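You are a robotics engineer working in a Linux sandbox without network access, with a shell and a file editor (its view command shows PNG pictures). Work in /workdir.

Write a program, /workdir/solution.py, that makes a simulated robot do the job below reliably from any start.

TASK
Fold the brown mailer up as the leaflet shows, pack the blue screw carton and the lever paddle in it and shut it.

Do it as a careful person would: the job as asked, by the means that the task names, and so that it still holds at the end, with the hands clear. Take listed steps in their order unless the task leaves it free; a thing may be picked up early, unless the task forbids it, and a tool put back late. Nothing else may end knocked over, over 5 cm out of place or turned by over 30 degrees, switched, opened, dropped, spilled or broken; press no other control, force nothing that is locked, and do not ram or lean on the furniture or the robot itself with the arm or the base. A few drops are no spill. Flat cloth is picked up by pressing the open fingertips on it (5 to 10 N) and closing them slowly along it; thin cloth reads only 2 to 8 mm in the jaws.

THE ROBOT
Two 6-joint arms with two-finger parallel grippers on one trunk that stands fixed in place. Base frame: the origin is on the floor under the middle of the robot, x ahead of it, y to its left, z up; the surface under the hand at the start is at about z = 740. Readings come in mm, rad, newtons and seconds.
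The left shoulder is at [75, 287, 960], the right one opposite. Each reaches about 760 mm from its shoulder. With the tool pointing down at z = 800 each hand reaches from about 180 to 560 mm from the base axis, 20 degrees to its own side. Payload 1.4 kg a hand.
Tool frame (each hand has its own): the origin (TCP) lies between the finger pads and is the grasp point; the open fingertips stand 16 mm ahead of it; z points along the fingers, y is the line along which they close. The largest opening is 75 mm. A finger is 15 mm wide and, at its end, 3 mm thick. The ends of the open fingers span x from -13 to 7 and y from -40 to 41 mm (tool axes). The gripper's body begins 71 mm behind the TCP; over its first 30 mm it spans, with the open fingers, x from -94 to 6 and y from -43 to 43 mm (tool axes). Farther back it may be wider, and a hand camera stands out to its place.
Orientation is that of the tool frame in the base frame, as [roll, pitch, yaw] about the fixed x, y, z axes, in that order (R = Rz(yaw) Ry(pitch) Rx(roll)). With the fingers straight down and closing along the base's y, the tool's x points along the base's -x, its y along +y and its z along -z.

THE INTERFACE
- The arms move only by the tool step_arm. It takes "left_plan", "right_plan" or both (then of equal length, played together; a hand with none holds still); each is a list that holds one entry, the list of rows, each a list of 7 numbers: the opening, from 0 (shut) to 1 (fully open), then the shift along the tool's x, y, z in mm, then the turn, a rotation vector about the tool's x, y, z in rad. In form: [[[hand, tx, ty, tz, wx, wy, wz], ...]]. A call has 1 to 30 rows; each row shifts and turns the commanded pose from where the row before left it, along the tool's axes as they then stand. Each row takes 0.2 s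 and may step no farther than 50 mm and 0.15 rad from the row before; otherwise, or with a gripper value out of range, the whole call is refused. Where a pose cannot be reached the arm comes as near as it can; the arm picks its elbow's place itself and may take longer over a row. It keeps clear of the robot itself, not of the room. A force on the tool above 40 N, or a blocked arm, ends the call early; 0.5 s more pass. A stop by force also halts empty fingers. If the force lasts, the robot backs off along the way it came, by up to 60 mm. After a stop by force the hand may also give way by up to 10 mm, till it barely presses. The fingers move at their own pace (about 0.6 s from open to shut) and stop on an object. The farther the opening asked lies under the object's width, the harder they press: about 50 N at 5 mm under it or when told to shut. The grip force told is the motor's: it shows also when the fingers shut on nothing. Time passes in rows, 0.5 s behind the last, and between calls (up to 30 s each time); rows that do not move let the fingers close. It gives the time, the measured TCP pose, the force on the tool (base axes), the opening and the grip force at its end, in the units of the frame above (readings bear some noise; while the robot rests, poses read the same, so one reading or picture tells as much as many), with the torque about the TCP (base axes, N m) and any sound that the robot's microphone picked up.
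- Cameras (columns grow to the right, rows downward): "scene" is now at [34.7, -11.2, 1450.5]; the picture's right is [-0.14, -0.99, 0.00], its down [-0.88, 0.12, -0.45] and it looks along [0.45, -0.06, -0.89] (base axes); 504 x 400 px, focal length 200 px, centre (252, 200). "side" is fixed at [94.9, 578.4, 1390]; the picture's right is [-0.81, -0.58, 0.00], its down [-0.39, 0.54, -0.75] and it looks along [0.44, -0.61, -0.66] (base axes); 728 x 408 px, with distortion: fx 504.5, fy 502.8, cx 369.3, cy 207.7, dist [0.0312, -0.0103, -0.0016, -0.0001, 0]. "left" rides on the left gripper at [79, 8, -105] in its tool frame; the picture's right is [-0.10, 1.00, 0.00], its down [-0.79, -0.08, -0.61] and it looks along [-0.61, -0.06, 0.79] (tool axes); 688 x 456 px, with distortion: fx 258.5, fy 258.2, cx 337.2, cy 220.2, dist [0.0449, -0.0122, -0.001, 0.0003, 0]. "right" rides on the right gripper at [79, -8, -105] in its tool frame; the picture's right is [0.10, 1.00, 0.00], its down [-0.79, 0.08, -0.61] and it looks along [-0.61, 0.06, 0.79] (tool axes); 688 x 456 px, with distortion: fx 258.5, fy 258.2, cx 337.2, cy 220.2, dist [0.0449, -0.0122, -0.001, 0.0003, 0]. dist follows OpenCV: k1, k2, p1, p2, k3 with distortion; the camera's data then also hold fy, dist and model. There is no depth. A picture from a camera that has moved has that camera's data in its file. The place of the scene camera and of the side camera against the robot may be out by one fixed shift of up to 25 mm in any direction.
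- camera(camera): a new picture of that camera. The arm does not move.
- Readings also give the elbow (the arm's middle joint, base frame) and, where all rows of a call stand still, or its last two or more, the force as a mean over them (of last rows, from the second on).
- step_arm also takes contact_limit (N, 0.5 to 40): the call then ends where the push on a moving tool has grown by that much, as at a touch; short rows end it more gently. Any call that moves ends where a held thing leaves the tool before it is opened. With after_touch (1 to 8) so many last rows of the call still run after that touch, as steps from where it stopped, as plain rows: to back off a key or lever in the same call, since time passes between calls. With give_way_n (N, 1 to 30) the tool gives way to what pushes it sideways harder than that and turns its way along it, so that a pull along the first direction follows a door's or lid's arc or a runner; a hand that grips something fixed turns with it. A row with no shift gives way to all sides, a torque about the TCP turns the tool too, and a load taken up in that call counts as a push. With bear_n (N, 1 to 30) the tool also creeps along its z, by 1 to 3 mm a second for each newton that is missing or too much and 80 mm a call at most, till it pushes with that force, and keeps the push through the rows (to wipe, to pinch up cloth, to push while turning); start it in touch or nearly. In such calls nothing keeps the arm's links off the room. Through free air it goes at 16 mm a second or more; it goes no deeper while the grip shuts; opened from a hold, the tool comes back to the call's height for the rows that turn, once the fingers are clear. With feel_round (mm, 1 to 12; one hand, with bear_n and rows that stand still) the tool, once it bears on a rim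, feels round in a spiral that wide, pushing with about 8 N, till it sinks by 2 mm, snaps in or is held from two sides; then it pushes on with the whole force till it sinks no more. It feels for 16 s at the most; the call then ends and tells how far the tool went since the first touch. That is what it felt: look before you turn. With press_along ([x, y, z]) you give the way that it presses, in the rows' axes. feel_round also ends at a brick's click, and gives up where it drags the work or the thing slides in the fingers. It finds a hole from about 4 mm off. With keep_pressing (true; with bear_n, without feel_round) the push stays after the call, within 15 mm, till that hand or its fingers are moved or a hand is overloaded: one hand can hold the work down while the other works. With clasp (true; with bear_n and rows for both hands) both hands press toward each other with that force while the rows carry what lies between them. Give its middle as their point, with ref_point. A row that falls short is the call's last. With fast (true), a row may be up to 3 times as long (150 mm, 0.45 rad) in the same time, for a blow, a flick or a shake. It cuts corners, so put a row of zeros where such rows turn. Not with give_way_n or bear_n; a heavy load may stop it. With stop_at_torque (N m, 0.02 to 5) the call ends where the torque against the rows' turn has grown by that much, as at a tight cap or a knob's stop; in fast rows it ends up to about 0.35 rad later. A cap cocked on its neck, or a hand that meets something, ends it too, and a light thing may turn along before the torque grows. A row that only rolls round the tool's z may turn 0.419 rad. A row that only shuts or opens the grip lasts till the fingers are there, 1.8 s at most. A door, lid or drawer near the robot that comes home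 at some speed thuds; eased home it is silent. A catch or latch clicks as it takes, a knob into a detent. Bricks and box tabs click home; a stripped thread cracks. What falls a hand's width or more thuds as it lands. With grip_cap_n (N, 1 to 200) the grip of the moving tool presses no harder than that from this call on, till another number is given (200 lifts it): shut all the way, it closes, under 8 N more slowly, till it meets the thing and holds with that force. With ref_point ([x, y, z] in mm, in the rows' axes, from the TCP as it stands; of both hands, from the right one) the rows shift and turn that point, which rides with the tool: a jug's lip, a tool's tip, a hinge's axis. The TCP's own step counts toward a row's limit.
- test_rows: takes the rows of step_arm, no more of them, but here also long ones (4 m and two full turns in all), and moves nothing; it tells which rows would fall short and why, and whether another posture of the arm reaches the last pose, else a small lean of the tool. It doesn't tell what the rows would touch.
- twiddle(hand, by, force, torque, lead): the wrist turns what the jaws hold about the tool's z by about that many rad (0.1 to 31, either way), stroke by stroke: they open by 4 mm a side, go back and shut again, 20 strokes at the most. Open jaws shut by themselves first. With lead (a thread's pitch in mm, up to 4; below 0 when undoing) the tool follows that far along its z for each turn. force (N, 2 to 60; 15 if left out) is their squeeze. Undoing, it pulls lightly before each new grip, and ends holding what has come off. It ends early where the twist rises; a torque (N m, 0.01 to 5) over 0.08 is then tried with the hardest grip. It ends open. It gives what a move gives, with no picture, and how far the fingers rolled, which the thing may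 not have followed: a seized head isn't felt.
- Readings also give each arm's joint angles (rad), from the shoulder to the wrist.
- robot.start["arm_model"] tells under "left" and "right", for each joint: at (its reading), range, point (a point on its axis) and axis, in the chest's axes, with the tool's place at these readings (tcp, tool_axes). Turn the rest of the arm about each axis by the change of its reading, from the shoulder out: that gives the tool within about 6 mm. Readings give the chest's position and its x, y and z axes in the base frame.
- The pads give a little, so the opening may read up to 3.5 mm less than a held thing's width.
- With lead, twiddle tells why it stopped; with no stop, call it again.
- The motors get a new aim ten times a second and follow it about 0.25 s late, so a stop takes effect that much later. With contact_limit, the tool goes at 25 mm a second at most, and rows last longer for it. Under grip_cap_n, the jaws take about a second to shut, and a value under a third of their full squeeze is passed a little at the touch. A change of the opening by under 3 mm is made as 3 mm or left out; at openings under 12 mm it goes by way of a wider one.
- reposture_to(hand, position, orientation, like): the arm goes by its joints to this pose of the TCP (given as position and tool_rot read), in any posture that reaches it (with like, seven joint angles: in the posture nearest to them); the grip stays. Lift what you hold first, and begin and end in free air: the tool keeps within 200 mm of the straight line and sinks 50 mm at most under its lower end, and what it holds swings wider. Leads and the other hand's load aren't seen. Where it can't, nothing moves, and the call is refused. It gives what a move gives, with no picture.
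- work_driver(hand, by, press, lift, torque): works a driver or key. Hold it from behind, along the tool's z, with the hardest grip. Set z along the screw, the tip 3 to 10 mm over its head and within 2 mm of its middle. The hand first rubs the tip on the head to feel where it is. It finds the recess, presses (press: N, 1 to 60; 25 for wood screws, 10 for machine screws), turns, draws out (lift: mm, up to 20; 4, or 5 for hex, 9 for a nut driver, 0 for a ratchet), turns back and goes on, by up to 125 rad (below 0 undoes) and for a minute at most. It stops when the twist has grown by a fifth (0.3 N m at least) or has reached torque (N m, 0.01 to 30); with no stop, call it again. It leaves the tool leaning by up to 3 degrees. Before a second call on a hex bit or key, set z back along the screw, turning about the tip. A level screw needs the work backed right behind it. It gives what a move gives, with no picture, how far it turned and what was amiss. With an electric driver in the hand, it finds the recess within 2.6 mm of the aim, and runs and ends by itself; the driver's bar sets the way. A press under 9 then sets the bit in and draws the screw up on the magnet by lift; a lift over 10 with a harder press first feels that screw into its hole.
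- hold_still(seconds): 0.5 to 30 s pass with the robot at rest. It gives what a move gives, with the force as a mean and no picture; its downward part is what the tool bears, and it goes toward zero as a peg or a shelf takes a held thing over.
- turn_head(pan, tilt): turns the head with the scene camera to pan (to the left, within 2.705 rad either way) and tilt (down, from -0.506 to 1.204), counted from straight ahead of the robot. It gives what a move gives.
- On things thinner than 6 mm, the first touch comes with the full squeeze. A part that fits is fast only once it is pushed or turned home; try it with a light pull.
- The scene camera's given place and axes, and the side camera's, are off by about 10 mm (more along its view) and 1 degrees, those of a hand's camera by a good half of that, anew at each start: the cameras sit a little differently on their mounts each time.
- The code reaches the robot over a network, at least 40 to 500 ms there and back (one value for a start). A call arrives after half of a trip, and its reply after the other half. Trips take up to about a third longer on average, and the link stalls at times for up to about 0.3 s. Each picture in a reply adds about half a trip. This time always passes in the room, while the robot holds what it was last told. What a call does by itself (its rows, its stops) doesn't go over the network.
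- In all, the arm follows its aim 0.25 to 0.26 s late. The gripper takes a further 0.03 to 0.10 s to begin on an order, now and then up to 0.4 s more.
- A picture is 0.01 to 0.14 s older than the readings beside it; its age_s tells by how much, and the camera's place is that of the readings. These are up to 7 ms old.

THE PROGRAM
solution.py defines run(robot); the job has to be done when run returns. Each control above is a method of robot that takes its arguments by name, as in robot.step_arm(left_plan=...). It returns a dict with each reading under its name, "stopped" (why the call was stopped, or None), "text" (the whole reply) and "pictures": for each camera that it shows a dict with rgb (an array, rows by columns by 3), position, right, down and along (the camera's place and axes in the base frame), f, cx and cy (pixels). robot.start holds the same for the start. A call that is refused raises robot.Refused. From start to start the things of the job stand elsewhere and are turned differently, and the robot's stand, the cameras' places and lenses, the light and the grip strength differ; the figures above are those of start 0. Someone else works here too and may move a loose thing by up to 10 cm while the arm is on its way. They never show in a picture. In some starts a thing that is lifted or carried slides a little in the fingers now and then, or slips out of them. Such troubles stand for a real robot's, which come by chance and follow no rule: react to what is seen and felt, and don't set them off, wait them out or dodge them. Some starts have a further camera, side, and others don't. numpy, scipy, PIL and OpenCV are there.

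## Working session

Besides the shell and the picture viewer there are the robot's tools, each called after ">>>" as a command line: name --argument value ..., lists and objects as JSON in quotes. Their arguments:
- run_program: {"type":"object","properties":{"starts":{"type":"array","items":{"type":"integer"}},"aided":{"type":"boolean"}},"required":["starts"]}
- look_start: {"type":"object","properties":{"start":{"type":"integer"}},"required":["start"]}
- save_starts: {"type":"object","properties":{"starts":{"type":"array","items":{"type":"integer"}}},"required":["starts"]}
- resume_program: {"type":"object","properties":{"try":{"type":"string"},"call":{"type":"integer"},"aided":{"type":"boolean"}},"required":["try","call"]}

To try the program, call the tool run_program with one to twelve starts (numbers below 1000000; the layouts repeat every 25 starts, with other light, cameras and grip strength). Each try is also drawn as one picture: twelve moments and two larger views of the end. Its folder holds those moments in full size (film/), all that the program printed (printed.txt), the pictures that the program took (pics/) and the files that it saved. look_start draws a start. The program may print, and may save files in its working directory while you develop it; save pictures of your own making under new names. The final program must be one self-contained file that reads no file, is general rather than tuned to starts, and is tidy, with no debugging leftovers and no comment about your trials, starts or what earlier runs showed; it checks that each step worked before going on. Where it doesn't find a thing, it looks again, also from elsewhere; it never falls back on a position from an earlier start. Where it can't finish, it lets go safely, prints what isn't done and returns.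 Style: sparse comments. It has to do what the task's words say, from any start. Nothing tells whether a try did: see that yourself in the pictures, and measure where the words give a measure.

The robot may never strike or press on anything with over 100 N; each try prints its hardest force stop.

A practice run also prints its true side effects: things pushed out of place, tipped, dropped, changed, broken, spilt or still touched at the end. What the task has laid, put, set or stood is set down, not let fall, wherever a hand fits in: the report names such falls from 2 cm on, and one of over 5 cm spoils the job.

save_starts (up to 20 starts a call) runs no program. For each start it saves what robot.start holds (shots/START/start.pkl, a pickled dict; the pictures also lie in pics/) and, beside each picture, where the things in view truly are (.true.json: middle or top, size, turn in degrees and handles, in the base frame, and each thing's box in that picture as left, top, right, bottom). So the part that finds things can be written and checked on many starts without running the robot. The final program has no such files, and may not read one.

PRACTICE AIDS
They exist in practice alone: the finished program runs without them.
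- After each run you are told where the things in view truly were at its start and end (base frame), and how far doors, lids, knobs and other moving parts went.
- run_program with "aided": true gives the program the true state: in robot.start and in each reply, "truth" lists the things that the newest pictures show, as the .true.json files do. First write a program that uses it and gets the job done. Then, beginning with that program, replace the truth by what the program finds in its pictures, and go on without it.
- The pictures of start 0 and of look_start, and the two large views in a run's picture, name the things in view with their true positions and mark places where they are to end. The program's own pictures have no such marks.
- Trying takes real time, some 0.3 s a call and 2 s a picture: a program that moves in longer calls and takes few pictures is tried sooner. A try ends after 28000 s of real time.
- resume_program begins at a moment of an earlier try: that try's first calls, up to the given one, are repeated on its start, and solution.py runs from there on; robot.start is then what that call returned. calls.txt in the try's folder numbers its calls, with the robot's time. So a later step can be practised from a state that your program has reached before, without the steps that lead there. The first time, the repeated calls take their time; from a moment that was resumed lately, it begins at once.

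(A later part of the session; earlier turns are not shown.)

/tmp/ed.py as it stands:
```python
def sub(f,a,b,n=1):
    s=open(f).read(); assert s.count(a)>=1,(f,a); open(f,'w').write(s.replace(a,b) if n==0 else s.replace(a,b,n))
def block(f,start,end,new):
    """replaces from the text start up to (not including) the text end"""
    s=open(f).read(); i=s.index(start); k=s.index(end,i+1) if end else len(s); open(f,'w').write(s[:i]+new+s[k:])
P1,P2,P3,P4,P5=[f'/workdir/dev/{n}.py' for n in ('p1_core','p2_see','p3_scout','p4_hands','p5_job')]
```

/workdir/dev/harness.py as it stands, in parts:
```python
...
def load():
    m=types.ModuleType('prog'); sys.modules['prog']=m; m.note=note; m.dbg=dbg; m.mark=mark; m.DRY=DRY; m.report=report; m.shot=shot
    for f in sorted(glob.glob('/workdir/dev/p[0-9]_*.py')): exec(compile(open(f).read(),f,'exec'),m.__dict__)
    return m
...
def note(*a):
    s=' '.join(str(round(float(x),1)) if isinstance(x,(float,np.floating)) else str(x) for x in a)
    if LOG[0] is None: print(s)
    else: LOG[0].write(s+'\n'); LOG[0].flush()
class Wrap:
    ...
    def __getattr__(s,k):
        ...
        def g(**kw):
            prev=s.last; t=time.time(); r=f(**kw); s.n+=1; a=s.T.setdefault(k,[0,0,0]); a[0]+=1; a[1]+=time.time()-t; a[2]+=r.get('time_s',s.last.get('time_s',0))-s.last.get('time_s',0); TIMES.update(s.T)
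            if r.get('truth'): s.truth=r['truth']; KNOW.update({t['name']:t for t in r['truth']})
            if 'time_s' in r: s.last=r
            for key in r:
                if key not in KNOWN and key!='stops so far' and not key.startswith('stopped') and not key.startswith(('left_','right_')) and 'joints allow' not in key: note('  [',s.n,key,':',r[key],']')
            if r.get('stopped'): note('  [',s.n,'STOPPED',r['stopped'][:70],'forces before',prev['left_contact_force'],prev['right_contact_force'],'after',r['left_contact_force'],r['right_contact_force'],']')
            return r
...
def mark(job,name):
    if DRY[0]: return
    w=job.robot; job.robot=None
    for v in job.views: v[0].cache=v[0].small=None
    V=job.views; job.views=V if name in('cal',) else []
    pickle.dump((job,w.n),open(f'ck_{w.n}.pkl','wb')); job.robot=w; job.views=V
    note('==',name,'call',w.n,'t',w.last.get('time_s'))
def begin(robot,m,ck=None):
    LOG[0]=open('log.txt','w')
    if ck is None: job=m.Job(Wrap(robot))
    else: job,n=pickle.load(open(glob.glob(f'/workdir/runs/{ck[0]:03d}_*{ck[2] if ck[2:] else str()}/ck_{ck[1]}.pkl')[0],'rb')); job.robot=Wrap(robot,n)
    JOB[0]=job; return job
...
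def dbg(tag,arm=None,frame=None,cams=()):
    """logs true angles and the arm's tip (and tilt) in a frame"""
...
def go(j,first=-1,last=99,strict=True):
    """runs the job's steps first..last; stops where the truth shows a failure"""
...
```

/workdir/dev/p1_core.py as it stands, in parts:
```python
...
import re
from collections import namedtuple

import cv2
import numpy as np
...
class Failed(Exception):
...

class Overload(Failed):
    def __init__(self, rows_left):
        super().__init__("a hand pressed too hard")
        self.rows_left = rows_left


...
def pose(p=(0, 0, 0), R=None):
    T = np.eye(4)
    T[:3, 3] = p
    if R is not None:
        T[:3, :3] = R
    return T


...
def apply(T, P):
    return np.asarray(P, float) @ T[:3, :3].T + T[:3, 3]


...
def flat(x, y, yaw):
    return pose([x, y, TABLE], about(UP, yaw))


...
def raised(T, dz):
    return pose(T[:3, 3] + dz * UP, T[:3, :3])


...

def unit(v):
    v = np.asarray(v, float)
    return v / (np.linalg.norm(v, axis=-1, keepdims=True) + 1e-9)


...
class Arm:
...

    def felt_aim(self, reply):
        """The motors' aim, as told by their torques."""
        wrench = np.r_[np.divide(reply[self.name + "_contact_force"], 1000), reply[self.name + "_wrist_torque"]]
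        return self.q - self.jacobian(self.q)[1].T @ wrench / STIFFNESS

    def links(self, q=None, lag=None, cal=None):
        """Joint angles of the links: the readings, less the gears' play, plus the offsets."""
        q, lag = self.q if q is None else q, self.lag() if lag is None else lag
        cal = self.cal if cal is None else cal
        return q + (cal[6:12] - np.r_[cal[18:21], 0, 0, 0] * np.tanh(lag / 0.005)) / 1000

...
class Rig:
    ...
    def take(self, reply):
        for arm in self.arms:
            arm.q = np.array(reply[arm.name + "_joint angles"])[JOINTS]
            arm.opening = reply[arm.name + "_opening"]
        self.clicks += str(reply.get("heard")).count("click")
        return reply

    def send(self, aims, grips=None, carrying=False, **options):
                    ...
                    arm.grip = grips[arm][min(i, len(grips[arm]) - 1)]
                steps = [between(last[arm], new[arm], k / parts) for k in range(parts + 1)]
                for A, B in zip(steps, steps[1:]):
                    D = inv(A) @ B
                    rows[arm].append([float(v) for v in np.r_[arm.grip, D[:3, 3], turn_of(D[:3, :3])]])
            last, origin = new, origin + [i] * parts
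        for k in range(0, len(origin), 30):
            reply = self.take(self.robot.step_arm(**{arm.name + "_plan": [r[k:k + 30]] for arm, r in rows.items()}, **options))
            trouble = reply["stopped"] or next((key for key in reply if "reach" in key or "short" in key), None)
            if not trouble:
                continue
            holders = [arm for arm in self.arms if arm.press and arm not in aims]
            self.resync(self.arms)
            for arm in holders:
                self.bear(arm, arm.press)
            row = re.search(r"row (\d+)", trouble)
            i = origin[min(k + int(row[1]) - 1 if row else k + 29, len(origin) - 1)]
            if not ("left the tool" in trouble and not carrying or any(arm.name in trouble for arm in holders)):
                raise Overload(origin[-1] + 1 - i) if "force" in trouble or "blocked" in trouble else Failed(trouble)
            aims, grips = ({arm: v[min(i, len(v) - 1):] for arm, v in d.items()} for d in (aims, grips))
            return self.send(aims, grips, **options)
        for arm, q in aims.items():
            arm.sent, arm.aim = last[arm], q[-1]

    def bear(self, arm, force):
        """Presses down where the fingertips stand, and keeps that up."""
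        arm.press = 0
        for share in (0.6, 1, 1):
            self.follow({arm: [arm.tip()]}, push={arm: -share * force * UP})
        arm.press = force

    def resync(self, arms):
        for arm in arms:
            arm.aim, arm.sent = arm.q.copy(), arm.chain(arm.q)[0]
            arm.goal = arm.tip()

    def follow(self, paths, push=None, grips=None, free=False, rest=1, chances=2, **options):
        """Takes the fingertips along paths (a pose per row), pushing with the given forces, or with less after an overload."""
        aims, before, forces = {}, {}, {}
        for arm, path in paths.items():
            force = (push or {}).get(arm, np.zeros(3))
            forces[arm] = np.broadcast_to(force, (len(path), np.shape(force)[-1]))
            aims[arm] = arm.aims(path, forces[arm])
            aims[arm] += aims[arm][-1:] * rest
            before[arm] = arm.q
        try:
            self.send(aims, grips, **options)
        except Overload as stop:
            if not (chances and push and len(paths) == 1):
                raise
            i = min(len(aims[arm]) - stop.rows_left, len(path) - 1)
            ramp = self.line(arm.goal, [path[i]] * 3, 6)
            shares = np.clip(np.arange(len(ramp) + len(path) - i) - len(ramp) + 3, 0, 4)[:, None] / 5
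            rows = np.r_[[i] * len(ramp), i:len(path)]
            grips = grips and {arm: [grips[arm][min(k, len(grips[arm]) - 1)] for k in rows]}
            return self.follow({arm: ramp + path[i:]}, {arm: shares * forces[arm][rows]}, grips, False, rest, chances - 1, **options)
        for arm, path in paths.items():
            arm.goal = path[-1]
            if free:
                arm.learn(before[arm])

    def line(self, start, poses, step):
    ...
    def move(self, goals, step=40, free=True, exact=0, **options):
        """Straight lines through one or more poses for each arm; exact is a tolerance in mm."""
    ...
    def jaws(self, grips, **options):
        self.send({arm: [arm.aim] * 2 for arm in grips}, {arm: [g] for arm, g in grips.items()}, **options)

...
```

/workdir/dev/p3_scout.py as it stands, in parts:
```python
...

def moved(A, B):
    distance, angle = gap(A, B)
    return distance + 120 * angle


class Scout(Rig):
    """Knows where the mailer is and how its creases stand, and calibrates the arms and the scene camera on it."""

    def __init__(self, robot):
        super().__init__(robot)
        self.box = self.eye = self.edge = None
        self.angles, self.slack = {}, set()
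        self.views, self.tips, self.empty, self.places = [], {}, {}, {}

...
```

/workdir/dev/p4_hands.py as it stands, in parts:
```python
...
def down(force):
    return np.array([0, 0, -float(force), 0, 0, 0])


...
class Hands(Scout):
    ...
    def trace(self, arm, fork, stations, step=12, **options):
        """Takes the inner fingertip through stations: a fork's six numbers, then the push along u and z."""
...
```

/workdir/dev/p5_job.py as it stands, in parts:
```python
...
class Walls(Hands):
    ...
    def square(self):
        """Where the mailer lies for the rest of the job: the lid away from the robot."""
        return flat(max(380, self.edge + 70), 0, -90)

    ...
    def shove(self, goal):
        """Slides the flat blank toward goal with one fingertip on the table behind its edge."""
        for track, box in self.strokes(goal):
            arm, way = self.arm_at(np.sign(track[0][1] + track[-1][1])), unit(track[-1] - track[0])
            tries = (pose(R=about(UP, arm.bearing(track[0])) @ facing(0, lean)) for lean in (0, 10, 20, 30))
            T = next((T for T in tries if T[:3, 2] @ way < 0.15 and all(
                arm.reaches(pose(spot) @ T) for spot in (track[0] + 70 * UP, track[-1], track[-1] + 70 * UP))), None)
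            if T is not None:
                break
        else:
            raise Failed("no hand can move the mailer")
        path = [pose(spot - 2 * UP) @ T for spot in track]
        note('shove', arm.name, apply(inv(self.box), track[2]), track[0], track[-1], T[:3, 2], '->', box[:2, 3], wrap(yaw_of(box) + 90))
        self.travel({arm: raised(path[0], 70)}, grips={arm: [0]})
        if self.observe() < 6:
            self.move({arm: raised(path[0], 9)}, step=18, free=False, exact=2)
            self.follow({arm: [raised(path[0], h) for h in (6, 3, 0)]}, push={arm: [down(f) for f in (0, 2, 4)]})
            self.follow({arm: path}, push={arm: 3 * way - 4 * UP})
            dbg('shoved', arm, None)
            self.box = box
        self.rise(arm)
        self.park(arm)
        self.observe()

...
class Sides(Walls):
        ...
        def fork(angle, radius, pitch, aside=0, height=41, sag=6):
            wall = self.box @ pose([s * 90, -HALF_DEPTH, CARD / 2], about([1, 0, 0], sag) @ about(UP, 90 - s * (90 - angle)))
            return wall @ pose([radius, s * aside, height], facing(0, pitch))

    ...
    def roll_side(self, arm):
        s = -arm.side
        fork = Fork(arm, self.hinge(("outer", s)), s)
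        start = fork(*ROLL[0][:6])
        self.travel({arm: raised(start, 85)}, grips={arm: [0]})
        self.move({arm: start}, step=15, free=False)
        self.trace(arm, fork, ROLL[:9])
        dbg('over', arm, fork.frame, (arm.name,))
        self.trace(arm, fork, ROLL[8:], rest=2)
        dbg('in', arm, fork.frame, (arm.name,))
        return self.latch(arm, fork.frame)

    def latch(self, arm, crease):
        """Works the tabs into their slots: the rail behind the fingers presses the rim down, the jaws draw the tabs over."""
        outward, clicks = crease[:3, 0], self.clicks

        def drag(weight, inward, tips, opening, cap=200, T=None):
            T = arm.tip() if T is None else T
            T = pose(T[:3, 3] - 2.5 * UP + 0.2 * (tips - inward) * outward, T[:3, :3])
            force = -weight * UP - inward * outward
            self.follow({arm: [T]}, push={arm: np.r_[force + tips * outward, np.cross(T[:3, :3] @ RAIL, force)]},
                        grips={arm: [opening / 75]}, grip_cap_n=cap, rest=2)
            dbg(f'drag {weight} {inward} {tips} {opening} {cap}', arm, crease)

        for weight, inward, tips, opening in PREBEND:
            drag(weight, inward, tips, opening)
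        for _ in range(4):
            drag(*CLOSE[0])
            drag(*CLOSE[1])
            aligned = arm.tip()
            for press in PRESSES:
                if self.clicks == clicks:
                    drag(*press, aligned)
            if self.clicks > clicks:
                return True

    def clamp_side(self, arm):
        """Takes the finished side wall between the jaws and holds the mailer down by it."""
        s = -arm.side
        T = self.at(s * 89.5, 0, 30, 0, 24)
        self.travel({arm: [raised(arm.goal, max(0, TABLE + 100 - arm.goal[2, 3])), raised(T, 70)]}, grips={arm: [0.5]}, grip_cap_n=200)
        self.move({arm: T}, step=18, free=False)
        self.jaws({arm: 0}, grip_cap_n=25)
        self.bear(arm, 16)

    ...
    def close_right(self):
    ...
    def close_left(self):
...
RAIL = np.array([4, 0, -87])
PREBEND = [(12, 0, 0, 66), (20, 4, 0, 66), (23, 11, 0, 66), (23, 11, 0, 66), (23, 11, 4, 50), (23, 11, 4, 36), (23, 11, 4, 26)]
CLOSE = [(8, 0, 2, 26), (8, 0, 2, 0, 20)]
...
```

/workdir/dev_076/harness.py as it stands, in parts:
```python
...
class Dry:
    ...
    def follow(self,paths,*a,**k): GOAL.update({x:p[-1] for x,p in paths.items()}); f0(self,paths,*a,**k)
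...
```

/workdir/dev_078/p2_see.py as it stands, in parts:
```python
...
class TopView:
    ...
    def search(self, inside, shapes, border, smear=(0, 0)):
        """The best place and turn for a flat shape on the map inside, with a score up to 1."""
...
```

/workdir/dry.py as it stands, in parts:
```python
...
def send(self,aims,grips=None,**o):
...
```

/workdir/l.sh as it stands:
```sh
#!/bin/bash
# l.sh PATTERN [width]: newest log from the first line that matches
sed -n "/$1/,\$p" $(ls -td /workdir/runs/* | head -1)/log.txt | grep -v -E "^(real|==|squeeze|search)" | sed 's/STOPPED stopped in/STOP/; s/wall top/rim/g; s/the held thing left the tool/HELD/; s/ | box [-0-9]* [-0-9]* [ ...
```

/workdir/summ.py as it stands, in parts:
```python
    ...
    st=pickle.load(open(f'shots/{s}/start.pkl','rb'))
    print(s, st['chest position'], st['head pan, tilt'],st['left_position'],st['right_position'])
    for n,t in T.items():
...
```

```bash
cd /workdir/dev; cat ed.py; python - <<'E'
from ed import *
block(P5,"    def latch(self, arm, crease):","    def clamp_side",'''    def latch(self, arm, fork):
        """Works the tabs into their slots: the jaws draw them over, then the rail behind the fingers presses the rim down."""
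        outward, clicks = fork.frame[:3, 0], self.clicks

        def press(T, weight, inward, tips, opening, cap=200):
            T = pose(T[:3, 3] - 2.5 * UP + 0.2 * (tips - inward) * outward, T[:3, :3])
            force = -weight * UP - inward * outward
            self.follow({arm: [T]}, push={arm: np.r_[force + tips * outward, np.cross(T[:3, :3] @ RAIL, force)]},
                        grips={arm: [opening / 75]}, grip_cap_n=cap, rest=2)
            dbg(f'press {weight} {inward} {tips} {opening} {cap}', arm, fork.frame)

        for load in PREBEND:
            press(arm.tip(), *load)
        for _ in range(3):
            u, _, z = apply(inv(fork.frame), arm.tip()[:3, 3])
            wide = max(arm.opening, 26)
            self.trace(arm, fork, [(u - wide / 2, z, 0, wide, 49, 33, 0, -8), (u - wide / 2, z + 5, 0, wide, 47, 33, 0, 0),
                                   (-11, z + 3, 0, 14, 43, 30, 0, 0)], step=6, grip_cap_n=200)
            dbg('drawn', arm, fork.frame)
            self.jaws({arm: 0}, grip_cap_n=20)
            dbg('shut', arm, fork.frame)
            for load in PRESSES:
                if self.clicks == clicks:
                    press(fork(-8.5, z, 0, 10, 49, 33), *load)
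            if self.clicks > clicks:
                return True

''')
sub(P5,"        return self.latch(arm, fork.frame)","        mark(self, 'latch')\n        return self.latch(arm, fork)")
block(P5,"PREBEND = ","\n\n# ----",'''PREBEND = [(12, 0, 0, 66), (20, 4, 0, 66), (23, 11, 0, 66), (23, 11, 0, 66), (23, 11, 4, 50)]
PRESSES = [(10, 2, 2, 0, 2), (20, 6, 6, 0, 2), (24, 11, 6, 0, 2), (26, 14, 6, 0, 2)]
''')
E
sed -n '/^PREBEND/,+6p' p5_job.py
cat > /workdir/solution.py <<'E'
import sys; sys.path.insert(0,'/workdir/dev')
from harness import *
m=load(); globals().update({k:v for k,v in m.__dict__.items() if k[0]!='_'})
@guard
def run(robot):
    j=begin(robot,m,(80,262)); j.close_right()
    a=j.right; r=j.robot.last
    for k in range(2):
        q0=a.q.copy(); r=j.robot.last
        r2=j.robot.reposture_to(hand='right',position=r['right_position'],orientation=r['right_tool_rot'],like=r['right_joint angles'])
        j.take(r2); note('repost',r['time_s'],r2['time_s'],r['right_position'],r2['right_position'],r['right_contact_force'],r2['right_contact_force'],r['left_contact_force'],r2['left_contact_force'],(a.q-q0)*1000,r2['text'][:200])
E
```

```text
def sub(f,a,b,n=1):
    s=open(f).read(); assert s.count(a)>=1,(f,a); open(f,'w').write(s.replace(a,b) if n==0 else s.replace(a,b,n))
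def block(f,start,end,new):
    """replaces from the text start up to (not including) the text end"""
    s=open(f).read(); i=s.index(start); k=s.index(end,i+1) if end else len(s); open(f,'w').write(s[:i]+new+s[k:])
P1,P2,P3,P4,P5=[f'/workdir/dev/{n}.py' for n in ('p1_core','p2_see','p3_scout','p4_hands','p5_job')]
PREBEND = [(12, 0, 0, 66), (20, 4, 0, 66), (23, 11, 0, 66), (23, 11, 0, 66), (23, 11, 4, 50)]
PRESSES = [(10, 2, 2, 0, 2), (20, 6, 6, 0, 2), (24, 11, 6, 0, 2), (26, 14, 6, 0, 2)]


# ---------------------------------------------------------------- the two items

class Packer(Sides):
```

>>> resume_program --try "080_start3" --call 262 --aided true

```text
start 3: the program ran to its end; ended at 613 s after 71 calls; force stops 1, the hardest at 42 N; side effects: spares left back ear is still touched; picture: runs/083_start3/film.png
truly, at the start (base frame, mm): brown mailer middle [449.0, -89.0, 741.0], turned -79.0 degrees; blue screw carton middle [570.0, 259.0, 750.0], turned 81.0 degrees; brown mailer inside top [453.0, -88.0, 743.0], turned -79.0 degrees; lever paddle middle [362.0, -327.0, 748.0], turned 29.0 degrees; brown mailer right front ear middle [384.0, -218.0, 741.0], turned to -0.0 degrees (shut 90.0, open 0.0); brown mailer front wall middle [361.0, -105.0, 741.0], turned to 0.0 degrees (shut 90.0, open 0.0); brown mailer right outer wall middle [472.0, -213.0, 741.0], turned to -0.0 degrees (shut 90.0, open 0.0); brown mailer right wall top middle [478.0, -248.0, 741.0], turned to 0.0 degrees (shut 90.0, open 0.0); brown mailer right inner wall middle [485.0, -283.0, 741.0], turned to 0.0 degrees (shut 90.0, open 0.0); brown mailer left front ear middle [341.0, 8.0, 741.0], turned to -0.0 degrees (shut 90.0, open 0.0); brown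 mailer right back ear middle [556.0, -186.0, 741.0], turned to 0.0 degrees (shut 90.0, open 0.0); brown mailer back wall middle [536.0, -73.0, 741.0], turned to -0.0 degrees (shut 90.0, open 0.0); brown mailer left outer wall middle [425.0, 35.0, 741.0], turned to -0.0 degrees (shut 90.0, open 0.0); brown mailer left wall top middle [419.0, 70.0, 741.0], turned to 0.0 degrees (shut 90.0, open 0.0); brown mailer right lid wing middle [642.0, -161.0, 741.0], turned to 0.0 degrees (shut 90.0, open 0.0); brown mailer left back ear middle [514.0, 40.0, 741.0], turned to 0.0 degrees (shut 90.0, open 0.0)
truly, at the end (base frame, mm): brown mailer middle [374.0, -1.0, 741.0], turned -87.0 degrees; blue screw carton middle [400.0, 452.0, 750.0], turned -2.0 degrees; brown mailer inside top [378.0, -1.0, 743.0], turned -87.0 degrees; lever paddle middle [397.0, -462.0, 748.0], turned -2.0 degrees; brown mailer left back ear middle [400.0, 92.0, 772.0], turned to 85.7 degrees (shut 90.0, open 0.0); brown mailer right lid wing middle [453.0, -103.0, 858.0], turned to -0.0 degrees (shut 90.0, open 0.0); brown mailer left front ear middle [337.0, 90.0, 773.0], turned to 81.8 degrees (shut 90.0, open 0.0); brown mailer left outer wall middle [367.0, 125.0, 742.0], turned to 0.2 degrees (shut 90.0, open 0.0); brown mailer right wall top middle [379.0, -91.0, 807.0], turned to 88.6 degrees (shut 90.0, open 0.0); brown mailer left wall top middle [365.0, 160.0, 742.0], turned to 0.0 degrees (shut 90.0, open 0.0); brown mailer right inner wall middle [379.0, -87.0, 775.0], turned to 90.8 degrees (shut 90.0, open 0.0); brown mailer right outer wall middle [379.0, -95.0, 774.0], turned to 89.6 degrees (shut 90.0, open 0.0); brown mailer left lid wing middle [442.0, 109.0, 858.0], turned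 to -0.8 degrees (shut 90.0, open 0.0); brown mailer back wall middle [430.0, 2.0, 774.0], turned to 91.2 degrees (shut 90.0, open 0.0); brown mailer lid middle [447.0, 3.0, 858.0], turned to -20.6 degrees (shut 90.0, open 0.0); brown mailer right front ear middle [347.0, -93.0, 773.0], turned to 89.5 degrees (shut 90.0, open 0.0)
truly, parts that move: brown mailer right front ear turns from 90 (shut) to 0 (open) degrees: -0 at the start, -0 to 91 on the way, 89.5 at the end; brown mailer front wall turns from 90 (shut) to 0 (open) degrees: 0 at the start, 0 to 92.4 on the way, 88.7 at the end; brown mailer right outer wall turns from 90 (shut) to 0 (open) degrees: -0 at the start, -0.1 to 90.4 on the way, 89.6 at the end; brown mailer right wall top turns from 90 (shut) to 0 (open) degrees: 0 at the start, 0 to 88.6 on the way, 88.6 at the end; brown mailer right inner wall turns from 90 (shut) to 0 (open) degrees: 0 at the start, 0 to 117.8 on the way, 90.8 at the end; brown mailer left front ear turns from 90 (shut) to 0 (open) degrees: -0 at the start, -0 to 81.9 on the way, 81.8 at the end; brown mailer right back ear turns from 90 (shut) to 0 (open) degrees: 0 at the start, 0 to 93.7 on the way, 89.6 at the end; brown mailer back wall turns from 90 (shut) to 0 (open) degrees: -0 at the start, -0 to 92.4 on the way, 91.2 at the end
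```

```bash
cd /workdir; ./l.sh " over " 220; grep == runs/083*/log.txt
```

```text
#306 over | Rbe=90 Rfe=90 Rinner=77 Router=90 Rrim=15 | tip -20 26 65 F -12 9 -5 o50 g0
#308 in | front=89 Rinner=117 | tip -19 33 25 F -12 11 -13 o66 g2
#309 press 12 0 0 66 200 |  | tip -19 31 24 F -6 7 -23 o66 g1
#310 press 20 4 0 66 200 |  | tip -22 30 24 F -13 9 -30 o66 g3
#311 press 23 11 0 66 200 | Rinner=68 Rrim=65 | tip -30 30 22 F -19 9 -28 o67 g4
#312 press 23 11 0 66 200 | Rinner=65 Rrim=67 | tip -31 29 20 F -22 9 -32 o67 g5
#313 press 23 11 4 50 200 | Rinner=74 | tip -25 30 18 F -17 7 -32 o51 g5
#314 drawn | Rinner=114 Rrim=62 | tip -5 30 19 F 1 -3 10 o12 g1
#315 shut | Rinner=118 | tip -4 29 19 F 1 -3 10 o9 g29
#316 press 10 2 2 0 2 | Rinner=112 Rrim=68 | tip -3 28 18 F -5 -1 -29 o9 g30
#317 press 20 6 6 0 2 |  | tip -0 25 12 F -5 -2 -35 o9 g30
#318 press 24 11 6 0 2 | Rinner=109 Rrim=71 | tip -3 27 13 F -17 6 -39 o9 g30
#319 press 26 14 6 0 2 |  | tip -1 24 11 F -16 0 -41 o9 g30
#320 drawn | Rinner=107 Rrim=68 | tip -6 37 20 F -5 4 8 o14 g1
#321 shut | Rinner=112 | tip -6 36 20 F -5 4 7 o9 g35
#322 press 10 2 2 0 2 | box -1 0 0 tilt 1 |  | tip -2 34 19 F -8 1 -34 o9 g35
#323 press 20 6 6 0 2 | box -1 0 0 tilt 1 | Rinner=110 Rrim=70 | tip 0 30 14 F -8 1 -40 o9 g36
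  [ 324 STOP row 3 (right hand): the force on the tool passed its limit  forces before [0.7, 0.6, 20.7] [2.3, -0.1, 38.1] after [0.3, 0.3, 3.2] [-1.1, -0.4, 7.1] ]
  [ 328 heard : click, click ]
#328 press 24 11 6 0 2 | box -1 0 0 tilt 1 | Rinner=99 Rrim=81 | tip -3 33 15 F -6 -0 -32 o9 g38
#331 obs err [0.8 0.2] 0.3 moved [-1.6 -0.7] 0.4 share 54  | Rinner=91 Rrim=89
repost 610.9 612.3 [406.5, -86.8, 859.3] [405.4, -87.8, 858.2] [0.0, -0.9, -4.4] [0.7, 1.7, 0.6] [0.9, -1.2, 18.6] [1.5, -1.0, 19.4] [0. 0. 0. 7. 2. 0.] time_s: 612.3
left_position: [380.7, 84.4, 778.1]
left_tool_rot: [-3.079, 0.573, -3.114]
left_contact_force: [1.5, -1.0, 19.4]
left_wrist_torque: [0.13, -0.04, 0.01]
left_opening: 2.2
left_grip_force:
repost 612.3 613.1 [405.4, -87.8, 858.2] [405.3, -87.8, 858.1] [0.7, 1.7, 0.6] [-0.5, 0.7, 0.0] [1.5, -1.0, 19.4] [1.2, -1.0, 18.9] [0. 0. 0. 0. 0. 0.] time_s: 613.1
left_position: [380.7, 84.4, 778.1]
left_tool_rot: [-3.079, 0.573, -3.114]
left_contact_force: [1.2, -1.0, 18.9]
left_wrist_torque: [0.17, -0.05, 0.05]
left_opening: 2.2
left_grip_force:
== latch call 308 t 578.6
== end call 333 t 613.1
```

```bash
cd /workdir/dev; python - <<'E'
from ed import *
sub(P5,"""(-11, z + 3, 0, 14, 43, 30, 0, 0)], step=6, grip_cap_n=200)
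            dbg('drawn', arm, fork.frame)
            self.jaws({arm: 0}, grip_cap_n=20)
            dbg('shut', arm, fork.frame)
""","""(-10, z + 3, 0, 14, 46, 31, 0, 0)], step=6, grip_cap_n=200)
            dbg('drawn', arm, fork.frame)
""")
sub(P5,"press(fork(-8.5, z, 0, 10, 49, 33), *load)","press(arm.tip(), *load)")
sub(P5,"PRESSES = [(10, 2, 2, 0, 2), (20, 6, 6, 0, 2), (24, 11, 6, 0, 2), (26, 14, 6, 0, 2)]","PRESSES = [(10, 2, 3, 14), (20, 6, 6, 14), (24, 11, 6, 14), (26, 14, 6, 14), (26, 14, 9, 14)]")
E
cat > /workdir/solution.py <<'E'
import sys; sys.path.insert(0,'/workdir/dev')
from harness import *
m=load(); globals().update({k:v for k,v in m.__dict__.items() if k[0]!='_'})
@guard
def run(robot):
    j=begin(robot,m,(80,262)); j.close_right(); j.close_left()
E
```

```text
(no output)
```

>>> resume_program --try "080_start3" --call 262 --aided true

```text
start 3: the program ran to its end; ended at 643 s after 91 calls; force stops 0; side effects: spares right front ear is still touched; spares right back ear is still touched; spares left side is still touched; spares left roll is still touched; spares right inner is still touched; picture: runs/084_start3/film.png
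truly, at the start (base frame, mm): brown mailer middle [449.0, -89.0, 741.0], turned -79.0 degrees; blue screw carton middle [570.0, 259.0, 750.0], turned 81.0 degrees; brown mailer inside top [453.0, -88.0, 743.0], turned -79.0 degrees; lever paddle middle [362.0, -327.0, 748.0], turned 29.0 degrees; brown mailer right front ear middle [384.0, -218.0, 741.0], turned to -0.0 degrees (shut 90.0, open 0.0); brown mailer front wall middle [361.0, -105.0, 741.0], turned to 0.0 degrees (shut 90.0, open 0.0); brown mailer right outer wall middle [472.0, -213.0, 741.0], turned to -0.0 degrees (shut 90.0, open 0.0); brown mailer right wall top middle [478.0, -248.0, 741.0], turned to 0.0 degrees (shut 90.0, open 0.0); brown mailer right inner wall middle [485.0, -283.0, 741.0], turned to 0.0 degrees (shut 90.0, open 0.0); brown mailer left front ear middle [341.0, 8.0, 741.0], turned to -0.0 degrees (shut 90.0, open 0.0); brown mailer right back ear middle [556.0, -186.0, 741.0], turned to 0.0 degrees (shut 90.0, open 0.0); brown mailer back wall middle [536.0, -73.0, 741.0], turned to -0.0 degrees (shut 90.0, open 0.0); brown mailer left outer wall middle [425.0, 35.0, 741.0], turned to -0.0 degrees (shut 90.0, open 0.0); brown mailer left wall top middle [419.0, 70.0, 741.0], turned to 0.0 degrees (shut 90.0, open 0.0); brown mailer right lid wing middle [642.0, -161.0, 741.0], turned to 0.0 degrees (shut 90.0, open 0.0); brown mailer left back ear middle [514.0, 40.0, 741.0], turned to 0.0 degrees (shut 90.0, open 0.0)
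truly, at the end (base frame, mm): brown mailer middle [378.0, -2.0, 742.0], turned -87.0 degrees; blue screw carton middle [400.0, 452.0, 750.0], turned -2.0 degrees; brown mailer inside top [382.0, -2.0, 743.0], turned -87.0 degrees; lever paddle middle [397.0, -462.0, 748.0], turned -2.0 degrees; brown mailer left inner wall middle [367.0, 195.0, 742.0], turned to 0.2 degrees (shut 90.0, open 0.0); brown mailer right front ear middle [351.0, -94.0, 773.0], turned to 87.5 degrees (shut 90.0, open 0.0); brown mailer right inner wall middle [385.0, -130.0, 794.0], turned to 75.6 degrees (shut 90.0, open 0.0); brown mailer right back ear middle [413.0, -90.0, 772.0], turned to 89.2 degrees (shut 90.0, open 0.0); brown mailer left wall top middle [369.0, 160.0, 741.0], turned to 0.2 degrees (shut 90.0, open 0.0); brown mailer right outer wall middle [384.0, -125.0, 755.0], turned to 25.0 degrees (shut 90.0, open 0.0); brown mailer right wall top middle [386.0, -155.0, 772.0], turned to 43.5 degrees (shut 90.0, open 0.0); brown mailer left outer wall middle [371.0, 124.0, 742.0], turned to -0.2 degrees (shut 90.0, open 0.0); brown mailer right lid wing middle [454.0, -104.0, 859.0], turned to -0.2 degrees (shut 90.0, open 0.0); brown mailer left front ear middle [341.0, 90.0, 773.0], turned to 81.8 degrees (shut 90.0, open 0.0); brown mailer front wall middle [321.0, -5.0, 774.0], turned to 90.0 degrees (shut 90.0, open 0.0); brown mailer back wall middle [433.0, 1.0, 774.0], turned to 92.4 degrees (shut 90.0, open 0.0)
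truly, parts that move: brown mailer right front ear turns from 90 (shut) to 0 (open) degrees: -0 at the start, -0 to 91 on the way, 87.5 at the end; brown mailer front wall turns from 90 (shut) to 0 (open) degrees: 0 at the start, 0 to 92.4 on the way, 90 at the end; brown mailer right outer wall turns from 90 (shut) to 0 (open) degrees: -0 at the start, -0.1 to 90.4 on the way, 25 at the end; brown mailer right wall top turns from 90 (shut) to 0 (open) degrees: 0 at the start, 0 to 71.6 on the way, 43.5 at the end; brown mailer right inner wall turns from 90 (shut) to 0 (open) degrees: 0 at the start, 0 to 115.2 on the way, 75.6 at the end; brown mailer left front ear turns from 90 (shut) to 0 (open) degrees: -0 at the start, -0 to 81.9 on the way, 81.8 at the end; brown mailer right back ear turns from 90 (shut) to 0 (open) degrees: 0 at the start, 0 to 91.6 on the way, 89.2 at the end; brown mailer back wall turns from 90 (shut) to 0 (open) degrees: -0 at the start, -0 to 92.5 on the way, 92.4 at the end
```

```bash
cd /workdir; ./l.sh " over " 200; grep == runs/084*/log.txt
```

```text
#305 over | Rbe=90 Rfe=90 Rinner=78 Router=90 Rrim=15 | tip -20 27 65 F -11 7 -3 o50 g1
#307 in | front=89 Rinner=115 | tip -21 31 25 F -13 12 -13 o66 g1
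#308 press 12 0 0 66 200 |  | tip -22 31 25 F -6 7 -22 o66 g0
#309 press 20 4 0 66 200 |  | tip -24 29 24 F -14 10 -29 o66 g2
#310 press 23 11 0 66 200 | Rinner=104 Rrim=27 | tip -29 28 23 F -20 9 -31 o67 g5
#311 press 23 11 0 66 200 | Rinner=67 Rrim=66 | tip -34 29 22 F -21 9 -29 o67 g5
#312 press 23 11 4 50 200 | Rinner=75 | tip -25 28 17 F -18 7 -31 o51 g6
#313 drawn | Rinner=115 Rrim=61 | tip -6 33 20 F 6 -7 10 o13 g1
#314 press 10 2 3 14 200 | Rinner=113 Rrim=64 | tip -5 32 18 F -1 4 -19 o12 g1
#315 press 20 6 6 14 200 | Rinner=107 Rrim=70 | tip -1 29 12 F -0 2 -26 o12 g0
#316 press 24 11 6 14 200 |  | tip -5 29 13 F -13 9 -33 o13 g4
#317 press 26 14 6 14 200 |  | tip -6 30 14 F -18 10 -36 o13 g5
#318 press 26 14 9 14 200 |  | tip -4 30 14 F -15 9 -36 o13 g5
#319 drawn | Rrim=68 | tip -7 36 21 F -4 3 9 o14 g1
#320 press 10 2 3 14 200 | Rinner=105 Rrim=70 | tip -5 35 18 F -4 8 -19 o14 g0
#321 press 20 6 6 14 200 |  | tip -2 32 15 F -3 5 -28 o14 g0
#322 press 24 11 6 14 200 |  | tip -6 32 14 F -12 7 -31 o15 g3
#323 press 26 14 6 14 200 | Rinner=103 Rrim=72 | tip -7 32 14 F -19 10 -36 o15 g4
#324 press 26 14 9 14 200 |  | tip -6 32 14 F -15 9 -36 o15 g5
#325 drawn | Rinner=107 Rrim=68 | tip -7 36 21 F -3 3 9 o14 g1
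#326 press 10 2 3 14 200 | Rinner=105 Rrim=70 | tip -5 34 18 F -3 7 -19 o14 g1
#327 press 20 6 6 14 200 |  | tip -2 30 14 F -2 5 -28 o14 g0
#328 press 24 11 6 14 200 |  | tip -6 31 13 F -11 7 -32 o14 g3
#329 press 26 14 6 14 200 |  | tip -7 31 13 F -18 10 -35 o15 g5
#330 press 26 14 9 14 200 |  | tip -5 30 13 F -15 9 -36 o15 g5
#333 obs err [ 0.9 -0.3] 0.1 moved [-1.1  0.6] 0.2 share 45  | Rfe=86 Rinner=67 Router=52 Rrim=41
#342 obs err [16.1  0.3] 0.3 moved [15.2  0.5] 0.2 share 39  | Rinner=75 Router=25 Rrim=43
#344 obs err [ 1.2 -0.1] 0.3 moved [-14.9  -0.3] 0.0 share 59  | 
lift 14 25
  [ 351 left hand out of reach, approached as far as the arm can : row 1 (row 1: the arm would meet the robot's body; short by 5.0 mm and 0.017 rad) ]
  [ 353 right hand out of reach, approached as far as the arm can : row 1 (row 1: the arm would meet the robot's body; short by 14.0 mm and 0.052 rad) ]
rm: fork.weight(T, 1, 0.1, 22)})
    ~~~~~~~~~~~^^^^^^^^^^^^^^^^^^^^^^^^^^^^^^^^^^^^^^^^^^^^^^^^^^^^^^^^^^^^
  File "/workdir/dev/p1_core.py", line 336, in follow
    self.send(aims, grips, **options)
    ~~~~~~~~~^^^^^^^^^^^^^^^^^^^^^^^^
  File "/workdir/dev/p1_core.py", line 304, in send
    self.bear(arm, arm.press)
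    ~~~~~~~~~^^^^^^^^^^^^^^^^
  File "/workdir/dev/p1_core.py", line 318, in bear
    self.follow({arm: [arm.tip()]}, push={arm: -share * force * UP})
    ~~~~~~~~~~~^^^^^^^^^^^^^^^^^^^^^^^^^^^^^^^^^^^^^^^^^^^^^^^^^^^^^
  File "/workdir/dev/p1_core.py", line 336, in follow
    self.send(aims, grips, **options)
    ~~~~~~~~~^^^^^^^^^^^^^^^^^^^^^^^^
  File "/workdir/dev/p1_core.py", line 308, in send
    raise Overload(origin[-1] + 1 - i) if "force" in trouble or "blocked" in trouble else Failed(trouble)
prog.Failed: right hand out of reach, approached as far as the arm can

== latch call 307 t 578.8
== end call 353 t 642.7
```

```bash
cd /workdir/dev; python - <<'E'
from ed import *
block(P1,"class Overload","\n\n# ----",'''class Stopped(Failed):
    """A hand pressed too hard, or fell short of its aim."""

    def __init__(self, why, rows_left):
        super().__init__(why)
        self.short, self.rows_left = "reach" in why, rows_left
''')
block(P1,"    def felt_aim","    def links","")
block(P1,"            trouble = reply[\"stopped\"]","        for arm, q in aims.items():\n            arm.sent",'''            trouble = reply["stopped"] or next((f"{key}: {reply[key]}" for key in reply if "out of reach" in key), None)
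            if not trouble:
                continue
            holders = [arm for arm in self.arms if arm.press and arm not in aims and reply["stopped"]]
            self.resync(self.arms if reply["stopped"] else [self.anchor(arm, reply) for arm in aims])
            for arm in holders:
                self.bear(arm, arm.press)
            row = re.search(r"rows? (\\d+)", trouble)
            i = origin[min(k + int(row[1]) - 1 if row else k + 29, len(origin) - 1)]
            if "left the tool" in trouble and carrying:
                raise Failed("the hand has lost its load")
            if not ("left the tool" in trouble or any(arm.name in trouble for arm in holders)):
                raise Stopped(trouble, origin[-1] + 1 - i)
            aims, grips = ({arm: v[min(i, len(v) - 1):] for arm, v in d.items()} for d in (aims, grips))
            return self.send(aims, grips, carrying, **options)
''')
sub(P1,"    def resync(self, arms):",'''    def anchor(self, arm, reply):
        """Sets the arm's command to where the arm stands."""
        with suppress(self.robot.Refused):
            self.take(self.robot.reposture_to(hand=arm.name, position=reply[arm.name + "_position"],
                                              orientation=reply[arm.name + "_tool_rot"], like=reply[arm.name + "_joint angles"]))
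        return arm

    def resync(self, arms):''')
sub(P1,"from collections import namedtuple\n","from collections import namedtuple\nfrom contextlib import suppress\n")
sub(P1,'''        except Overload as stop:
            if not (chances and push and len(paths) == 1):
                raise
''','''        except Stopped as stop:
            if stop.short and not push:
                misses = {arm: [moved(arm.goal, T) for T in path] for arm, path in paths.items()}
                onward = {arm: path[min(np.argmin(misses[arm]) + 3, len(path) - 1):] for arm, path in paths.items()}
                if max(miss[-1] for miss in misses.values()) < 20:
                    return
                if chances:
                    grips = grips and {arm: v[-1:] for arm, v in grips.items()}
                    return self.follow({arm: self.line(arm.goal, path, 40) for arm, path in onward.items()}, None, grips, False, rest, chances - 1, **options)
            if not (chances and push and len(paths) == 1):
                raise
''')
block(P3,"def moved(A, B):","class Scout","")
sub(P1,"def unit(v):",'''def moved(A, B):
    distance, angle = gap(A, B)
    return distance + 120 * angle


def unit(v):''')
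sub(P5,"flat(max(380, self.edge + 70), 0, -90)","flat(max(396, self.edge + 70), 0, -90)")
sub(P5,"""            dbg('drawn', arm, fork.frame)
""","""            self.jaws({arm: 0})
            dbg('shut', arm, fork.frame)
""")
sub(P5,"PRESSES = [(10, 2, 3, 14), (20, 6, 6, 14), (24, 11, 6, 14), (26, 14, 6, 14), (26, 14, 9, 14)]","PRESSES = [(10, 2, 3, 0), (20, 6, 6, 0), (24, 11, 6, 0, 2), (25, 14, 6, 0, 2)]")
E
grep -n "Overload" *.py; cd ..; python dry.py -q 3 8 | tail
```

```text
layout 3 edge 290.0 [449.0, -89.0] 11.0
   shove right [144.  86.   0.] [ 563.6 -227.7  740. ] [ 553.3 -104.1  740. ] [ 0.3  0.  -0.9] -> [424.7   3.6] 19.2
   front lift left 1 16 25 (32, 42, 40)
layout 8 edge 242.0 [426.0, -13.0] 11.0
   shove right [144.  86.   0.] [ 540.6 -151.7  740. ] [531.7 -38.  740. ] [ 0.3  0.1 -0.9] -> [404.5  71.3] 18.5
   front lift left 1 8 25 (32, 42, 40)
  !! clearance arms/platform [181.5 -11.5] bring:119
  !! clearance arms/platform [187.9  -5.8] bring:121 let_go:48
  !! clearance arms/platform [168.7  -3.8] bring:121 let_go:49 rise:32
```

>>> resume_program --try "080_start3" --call 262 --aided true

```text
start 3: the program ran to its end; ended at 687 s after 113 calls; force stops 0; side effects: none; picture: runs/085_start3/film.png
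truly, at the start (base frame, mm): brown mailer middle [449.0, -89.0, 741.0], turned -79.0 degrees; blue screw carton middle [570.0, 259.0, 750.0], turned 81.0 degrees; brown mailer inside top [453.0, -88.0, 743.0], turned -79.0 degrees; lever paddle middle [362.0, -327.0, 748.0], turned 29.0 degrees; brown mailer right front ear middle [384.0, -218.0, 741.0], turned to -0.0 degrees (shut 90.0, open 0.0); brown mailer front wall middle [361.0, -105.0, 741.0], turned to 0.0 degrees (shut 90.0, open 0.0); brown mailer right outer wall middle [472.0, -213.0, 741.0], turned to -0.0 degrees (shut 90.0, open 0.0); brown mailer right wall top middle [478.0, -248.0, 741.0], turned to 0.0 degrees (shut 90.0, open 0.0); brown mailer right inner wall middle [485.0, -283.0, 741.0], turned to 0.0 degrees (shut 90.0, open 0.0); brown mailer left front ear middle [341.0, 8.0, 741.0], turned to -0.0 degrees (shut 90.0, open 0.0); brown mailer right back ear middle [556.0, -186.0, 741.0], turned to 0.0 degrees (shut 90.0, open 0.0); brown mailer back wall middle [536.0, -73.0, 741.0], turned to -0.0 degrees (shut 90.0, open 0.0); brown mailer left outer wall middle [425.0, 35.0, 741.0], turned to -0.0 degrees (shut 90.0, open 0.0); brown mailer left wall top middle [419.0, 70.0, 741.0], turned to 0.0 degrees (shut 90.0, open 0.0); brown mailer right lid wing middle [642.0, -161.0, 741.0], turned to 0.0 degrees (shut 90.0, open 0.0); brown mailer left back ear middle [514.0, 40.0, 741.0], turned to 0.0 degrees (shut 90.0, open 0.0)
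truly, at the end (base frame, mm): brown mailer middle [375.0, -2.0, 741.0], turned -87.0 degrees; blue screw carton middle [400.0, 452.0, 750.0], turned -2.0 degrees; brown mailer inside top [379.0, -1.0, 743.0], turned -87.0 degrees; lever paddle middle [397.0, -462.0, 748.0], turned -2.0 degrees; brown mailer left lid wing middle [444.0, 108.0, 858.0], turned to -0.7 degrees (shut 90.0, open 0.0); brown mailer left wall top middle [370.0, 88.0, 807.0], turned to 90.2 degrees (shut 90.0, open 0.0); brown mailer right lid wing middle [455.0, -104.0, 858.0], turned to -0.1 degrees (shut 90.0, open 0.0); brown mailer left front ear middle [339.0, 87.0, 773.0], turned to 89.5 degrees (shut 90.0, open 0.0); brown mailer right wall top middle [380.0, -92.0, 807.0], turned to 83.0 degrees (shut 90.0, open 0.0); brown mailer left outer wall middle [370.0, 92.0, 774.0], turned to 89.6 degrees (shut 90.0, open 0.0); brown mailer right front ear middle [348.0, -93.0, 773.0], turned to 89.5 degrees (shut 90.0, open 0.0); brown mailer left inner wall middle [371.0, 85.0, 775.0], turned to 89.2 degrees (shut 90.0, open 0.0); brown mailer right outer wall middle [380.0, -95.0, 774.0], turned to 89.6 degrees (shut 90.0, open 0.0); brown mailer left back ear middle [401.0, 90.0, 772.0], turned to 89.5 degrees (shut 90.0, open 0.0); brown mailer right inner wall middle [380.0, -88.0, 775.0], turned to 96.3 degrees (shut 90.0, open 0.0)
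truly, parts that move: brown mailer right front ear turns from 90 (shut) to 0 (open) degrees: -0 at the start, -0 to 91 on the way, 89.5 at the end; brown mailer front wall turns from 90 (shut) to 0 (open) degrees: 0 at the start, 0 to 92.4 on the way, 89.2 at the end; brown mailer right outer wall turns from 90 (shut) to 0 (open) degrees: -0 at the start, -0.1 to 90.4 on the way, 89.6 at the end; brown mailer right wall top turns from 90 (shut) to 0 (open) degrees: 0 at the start, -0.1 to 84.1 on the way, 83 at the end; brown mailer right inner wall turns from 90 (shut) to 0 (open) degrees: 0 at the start, 0 to 117.8 on the way, 96.3 at the end; brown mailer left front ear turns from 90 (shut) to 0 (open) degrees: -0 at the start, -0 to 92 on the way, 89.5 at the end; brown mailer right back ear turns from 90 (shut) to 0 (open) degrees: 0 at the start, 0 to 89.6 on the way, 89.6 at the end; brown mailer back wall turns from 90 (shut) to 0 (open) degrees: -0 at the start, -0 to 92.4 on the way, 90.9 at the end
```

```bash
cd /workdir; ./l.sh " over " 200; grep == runs/085*/log.txt
```

```text
#306 over | Rbe=90 Rfe=90 Rinner=77 Router=90 Rrim=16 | tip -20 26 66 F -12 8 -5 o50 g1
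#308 in | front=89 Rinner=116 | tip -20 32 25 F -12 11 -13 o66 g2
#309 press 12 0 0 66 200 |  | tip -19 31 24 F -6 7 -22 o66 g1
#310 press 20 4 0 66 200 |  | tip -22 29 23 F -14 9 -29 o67 g2
#311 press 23 11 0 66 200 | Rinner=70 Rrim=61 | tip -31 30 23 F -19 9 -28 o67 g4
#312 press 23 11 0 66 200 | Rinner=64 Rrim=67 | tip -32 29 21 F -22 9 -31 o67 g6
#313 press 23 11 4 50 200 | Rinner=74 | tip -25 29 18 F -17 8 -31 o51 g5
#315 shut | Rinner=118 Rrim=62 | tip -4 34 20 F 3 -6 10 o8 g54
#316 press 10 2 3 0 200 |  | tip -4 32 18 F -1 3 -19 o8 g54
#317 press 20 6 6 0 200 |  | tip -0 29 13 F -1 3 -28 o8 g54
#318 press 24 11 6 0 2 | Rinner=111 Rrim=69 | tip -5 30 14 F -11 7 -32 o9 g5
#319 press 25 14 6 0 2 |  | tip -5 30 13 F -18 9 -35 o9 g6
#321 shut | Rinner=108 Rrim=72 | tip -5 35 19 F -4 4 8 o8 g54
#322 press 10 2 3 0 200 |  | tip -4 34 18 F -4 7 -19 o8 g54
#323 press 20 6 6 0 200 |  | tip 0 30 13 F -2 4 -28 o8 g54
  [ 324 heard : click, click ]
#324 press 24 11 6 0 2 | Rinner=96 Rrim=84 | tip -4 31 12 F -11 8 -31 o9 g5
#327 obs err [1.4 0.4] 0.1 moved [-1.3  0.7] 0.4 share 57  | 
#336 obs err [0.8 0.3] 0.3 moved [-0.6 -0.1] 0.2 share 49  | 
#338 obs err [1.1 0.2] 0.2 moved [ 0.3 -0.1] -0.0 share 74  | 
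lift 14 25
  [ 343 left hand out of reach, approached as far as the arm can : row 1 (row 1: the arm would meet the robot's body; short by 5.0 mm and 0.017 rad) ]
#347 stroke | Linner=29 Lrim=3 | tip 26 -2 18 F -12 -6 -27 o68 g10
#350 stroke | Linner=41 | tip 26 -1 19 F -11 -4 -27 o65 g10
#353 obs err [1.3 0.1] 0.3 moved [ 0.2 -0.1] 0.0 share 73 Linner:15/16 | Linner=16
#357 over | Lbe=90 Lfe=90 Linner=52 Louter=90 Lrim=39 | tip -19 -29 66 F -9 -5 -2 o50 g0
#359 in | Linner=50 Lrim=91 | tip -15 -29 18 F -9 -7 -9 o66 g0
#360 press 12 0 0 66 200 | Linner=42 Lrim=98 | tip -14 -26 16 F -5 -7 -20 o66 g1
#361 press 20 4 0 66 200 |  | tip -17 -24 14 F -9 -6 -27 o66 g2
#362 press 23 11 0 66 200 |  | tip -19 -24 13 F -18 -7 -31 o67 g6
#363 press 23 11 0 66 200 | Lfe=92 | tip -18 -25 14 F -21 -7 -32 o67 g8
#364 press 23 11 4 50 200 | Lbe=92 Linner=52 | tip -12 -25 13 F -15 -7 -32 o52 g6
#366 shut | Lbe=90 Lfe=90 Linner=106 Lrim=74 | tip -3 -31 18 F 5 1 5 o9 g54
#367 press 10 2 3 0 200 |  | tip -3 -30 17 F 1 -4 -18 o8 g54
#368 press 20 6 6 0 200 |  | tip 1 -25 9 F 3 -2 -25 o8 g54
  [ 369 heard : click, click ]
#369 press 24 11 6 0 2 | Linner=90 Lrim=90 | tip -4 -26 9 F -8 -5 -29 o9 g5
#375 obs err [0.8 0.1] 0.3 moved [ 1.5 -0.1] 0.0 share 96 lid:-18/-20 tuck flap:21/0 | 
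== latch call 308 t 579.4
== latch call 359 t 660.1
== end call 375 t 686.4
```

```bash
cd /workdir/dev; python - <<'E'
from ed import *
sub(P5,"""        for _ in range(3):
            u, _, z""","""        for _ in range(6):
            u, _, z""")
sub(P5,"        mark(self, 'latch')\n","")
sub(P5,"path = [pose(spot - 2 * UP) @ T for spot in track]","path = [pose(spot - 3 * UP) @ T for spot in track]")
sub(P5,"for h in (6, 3, 0)]}, push={arm: [down(f) for f in (0, 2, 4)]})","for h in (7, 4, 1, 0)]}, push={arm: [down(f) for f in (0, 2, 5, 8)]})")
sub(P5,"push={arm: 3 * way - 4 * UP})","push={arm: 4 * way - 8 * UP})")
sub(P5,"self.move({arm: raised(path[0], 9)}, step=18","self.move({arm: raised(path[0], 10)}, step=18")
E
cat > /workdir/full.py <<'E'
import sys; sys.path.insert(0,'/workdir/dev')
from harness import *
m=load(); globals().update({k:v for k,v in m.__dict__.items() if k[0]!='_'})
@guard
def run(robot):
    j=begin(robot,m); go(j)
E
cd /workdir; cp full.py solution.py; python dry.py -q 5 17 | tail -20; rm -rf dev_085; mkdir dev_085; cp dev/p[0-9]*.py dev/harness.py dev_085/
```

```text
layout 5 edge 194.0 [333.0, 52.0] 26.0
  !! clearance arms/platform [188.5 -11.3] 
  !! clearance arms/platform [130.9  -7.3] park:36
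   front lift left 1 0 25 (32, 42, 40)
  !! clearance arms/platform [352.3  -9.7] bring:110
  !! clearance arms/platform [170.1 -15. ] bring:119
  !! clearance arms/platform [176.3  -5.8] bring:121 let_go:48
  !! clearance arms/platform [162.7  -3.8] bring:121 let_go:49 rise:32
layout 17 edge 194.0 [357.0, -41.0] 39.0
   front lift left 1 0 25 (32, 42, 40)
  !! clearance arms/platform [520.7  -0.1] pack:473 pick:422
  !! clearance arms/platform [522.9  -1.3] pack:473 pick:423
  !! clearance arms/platform [524.9  -1.3] pack:473 pick:424
```

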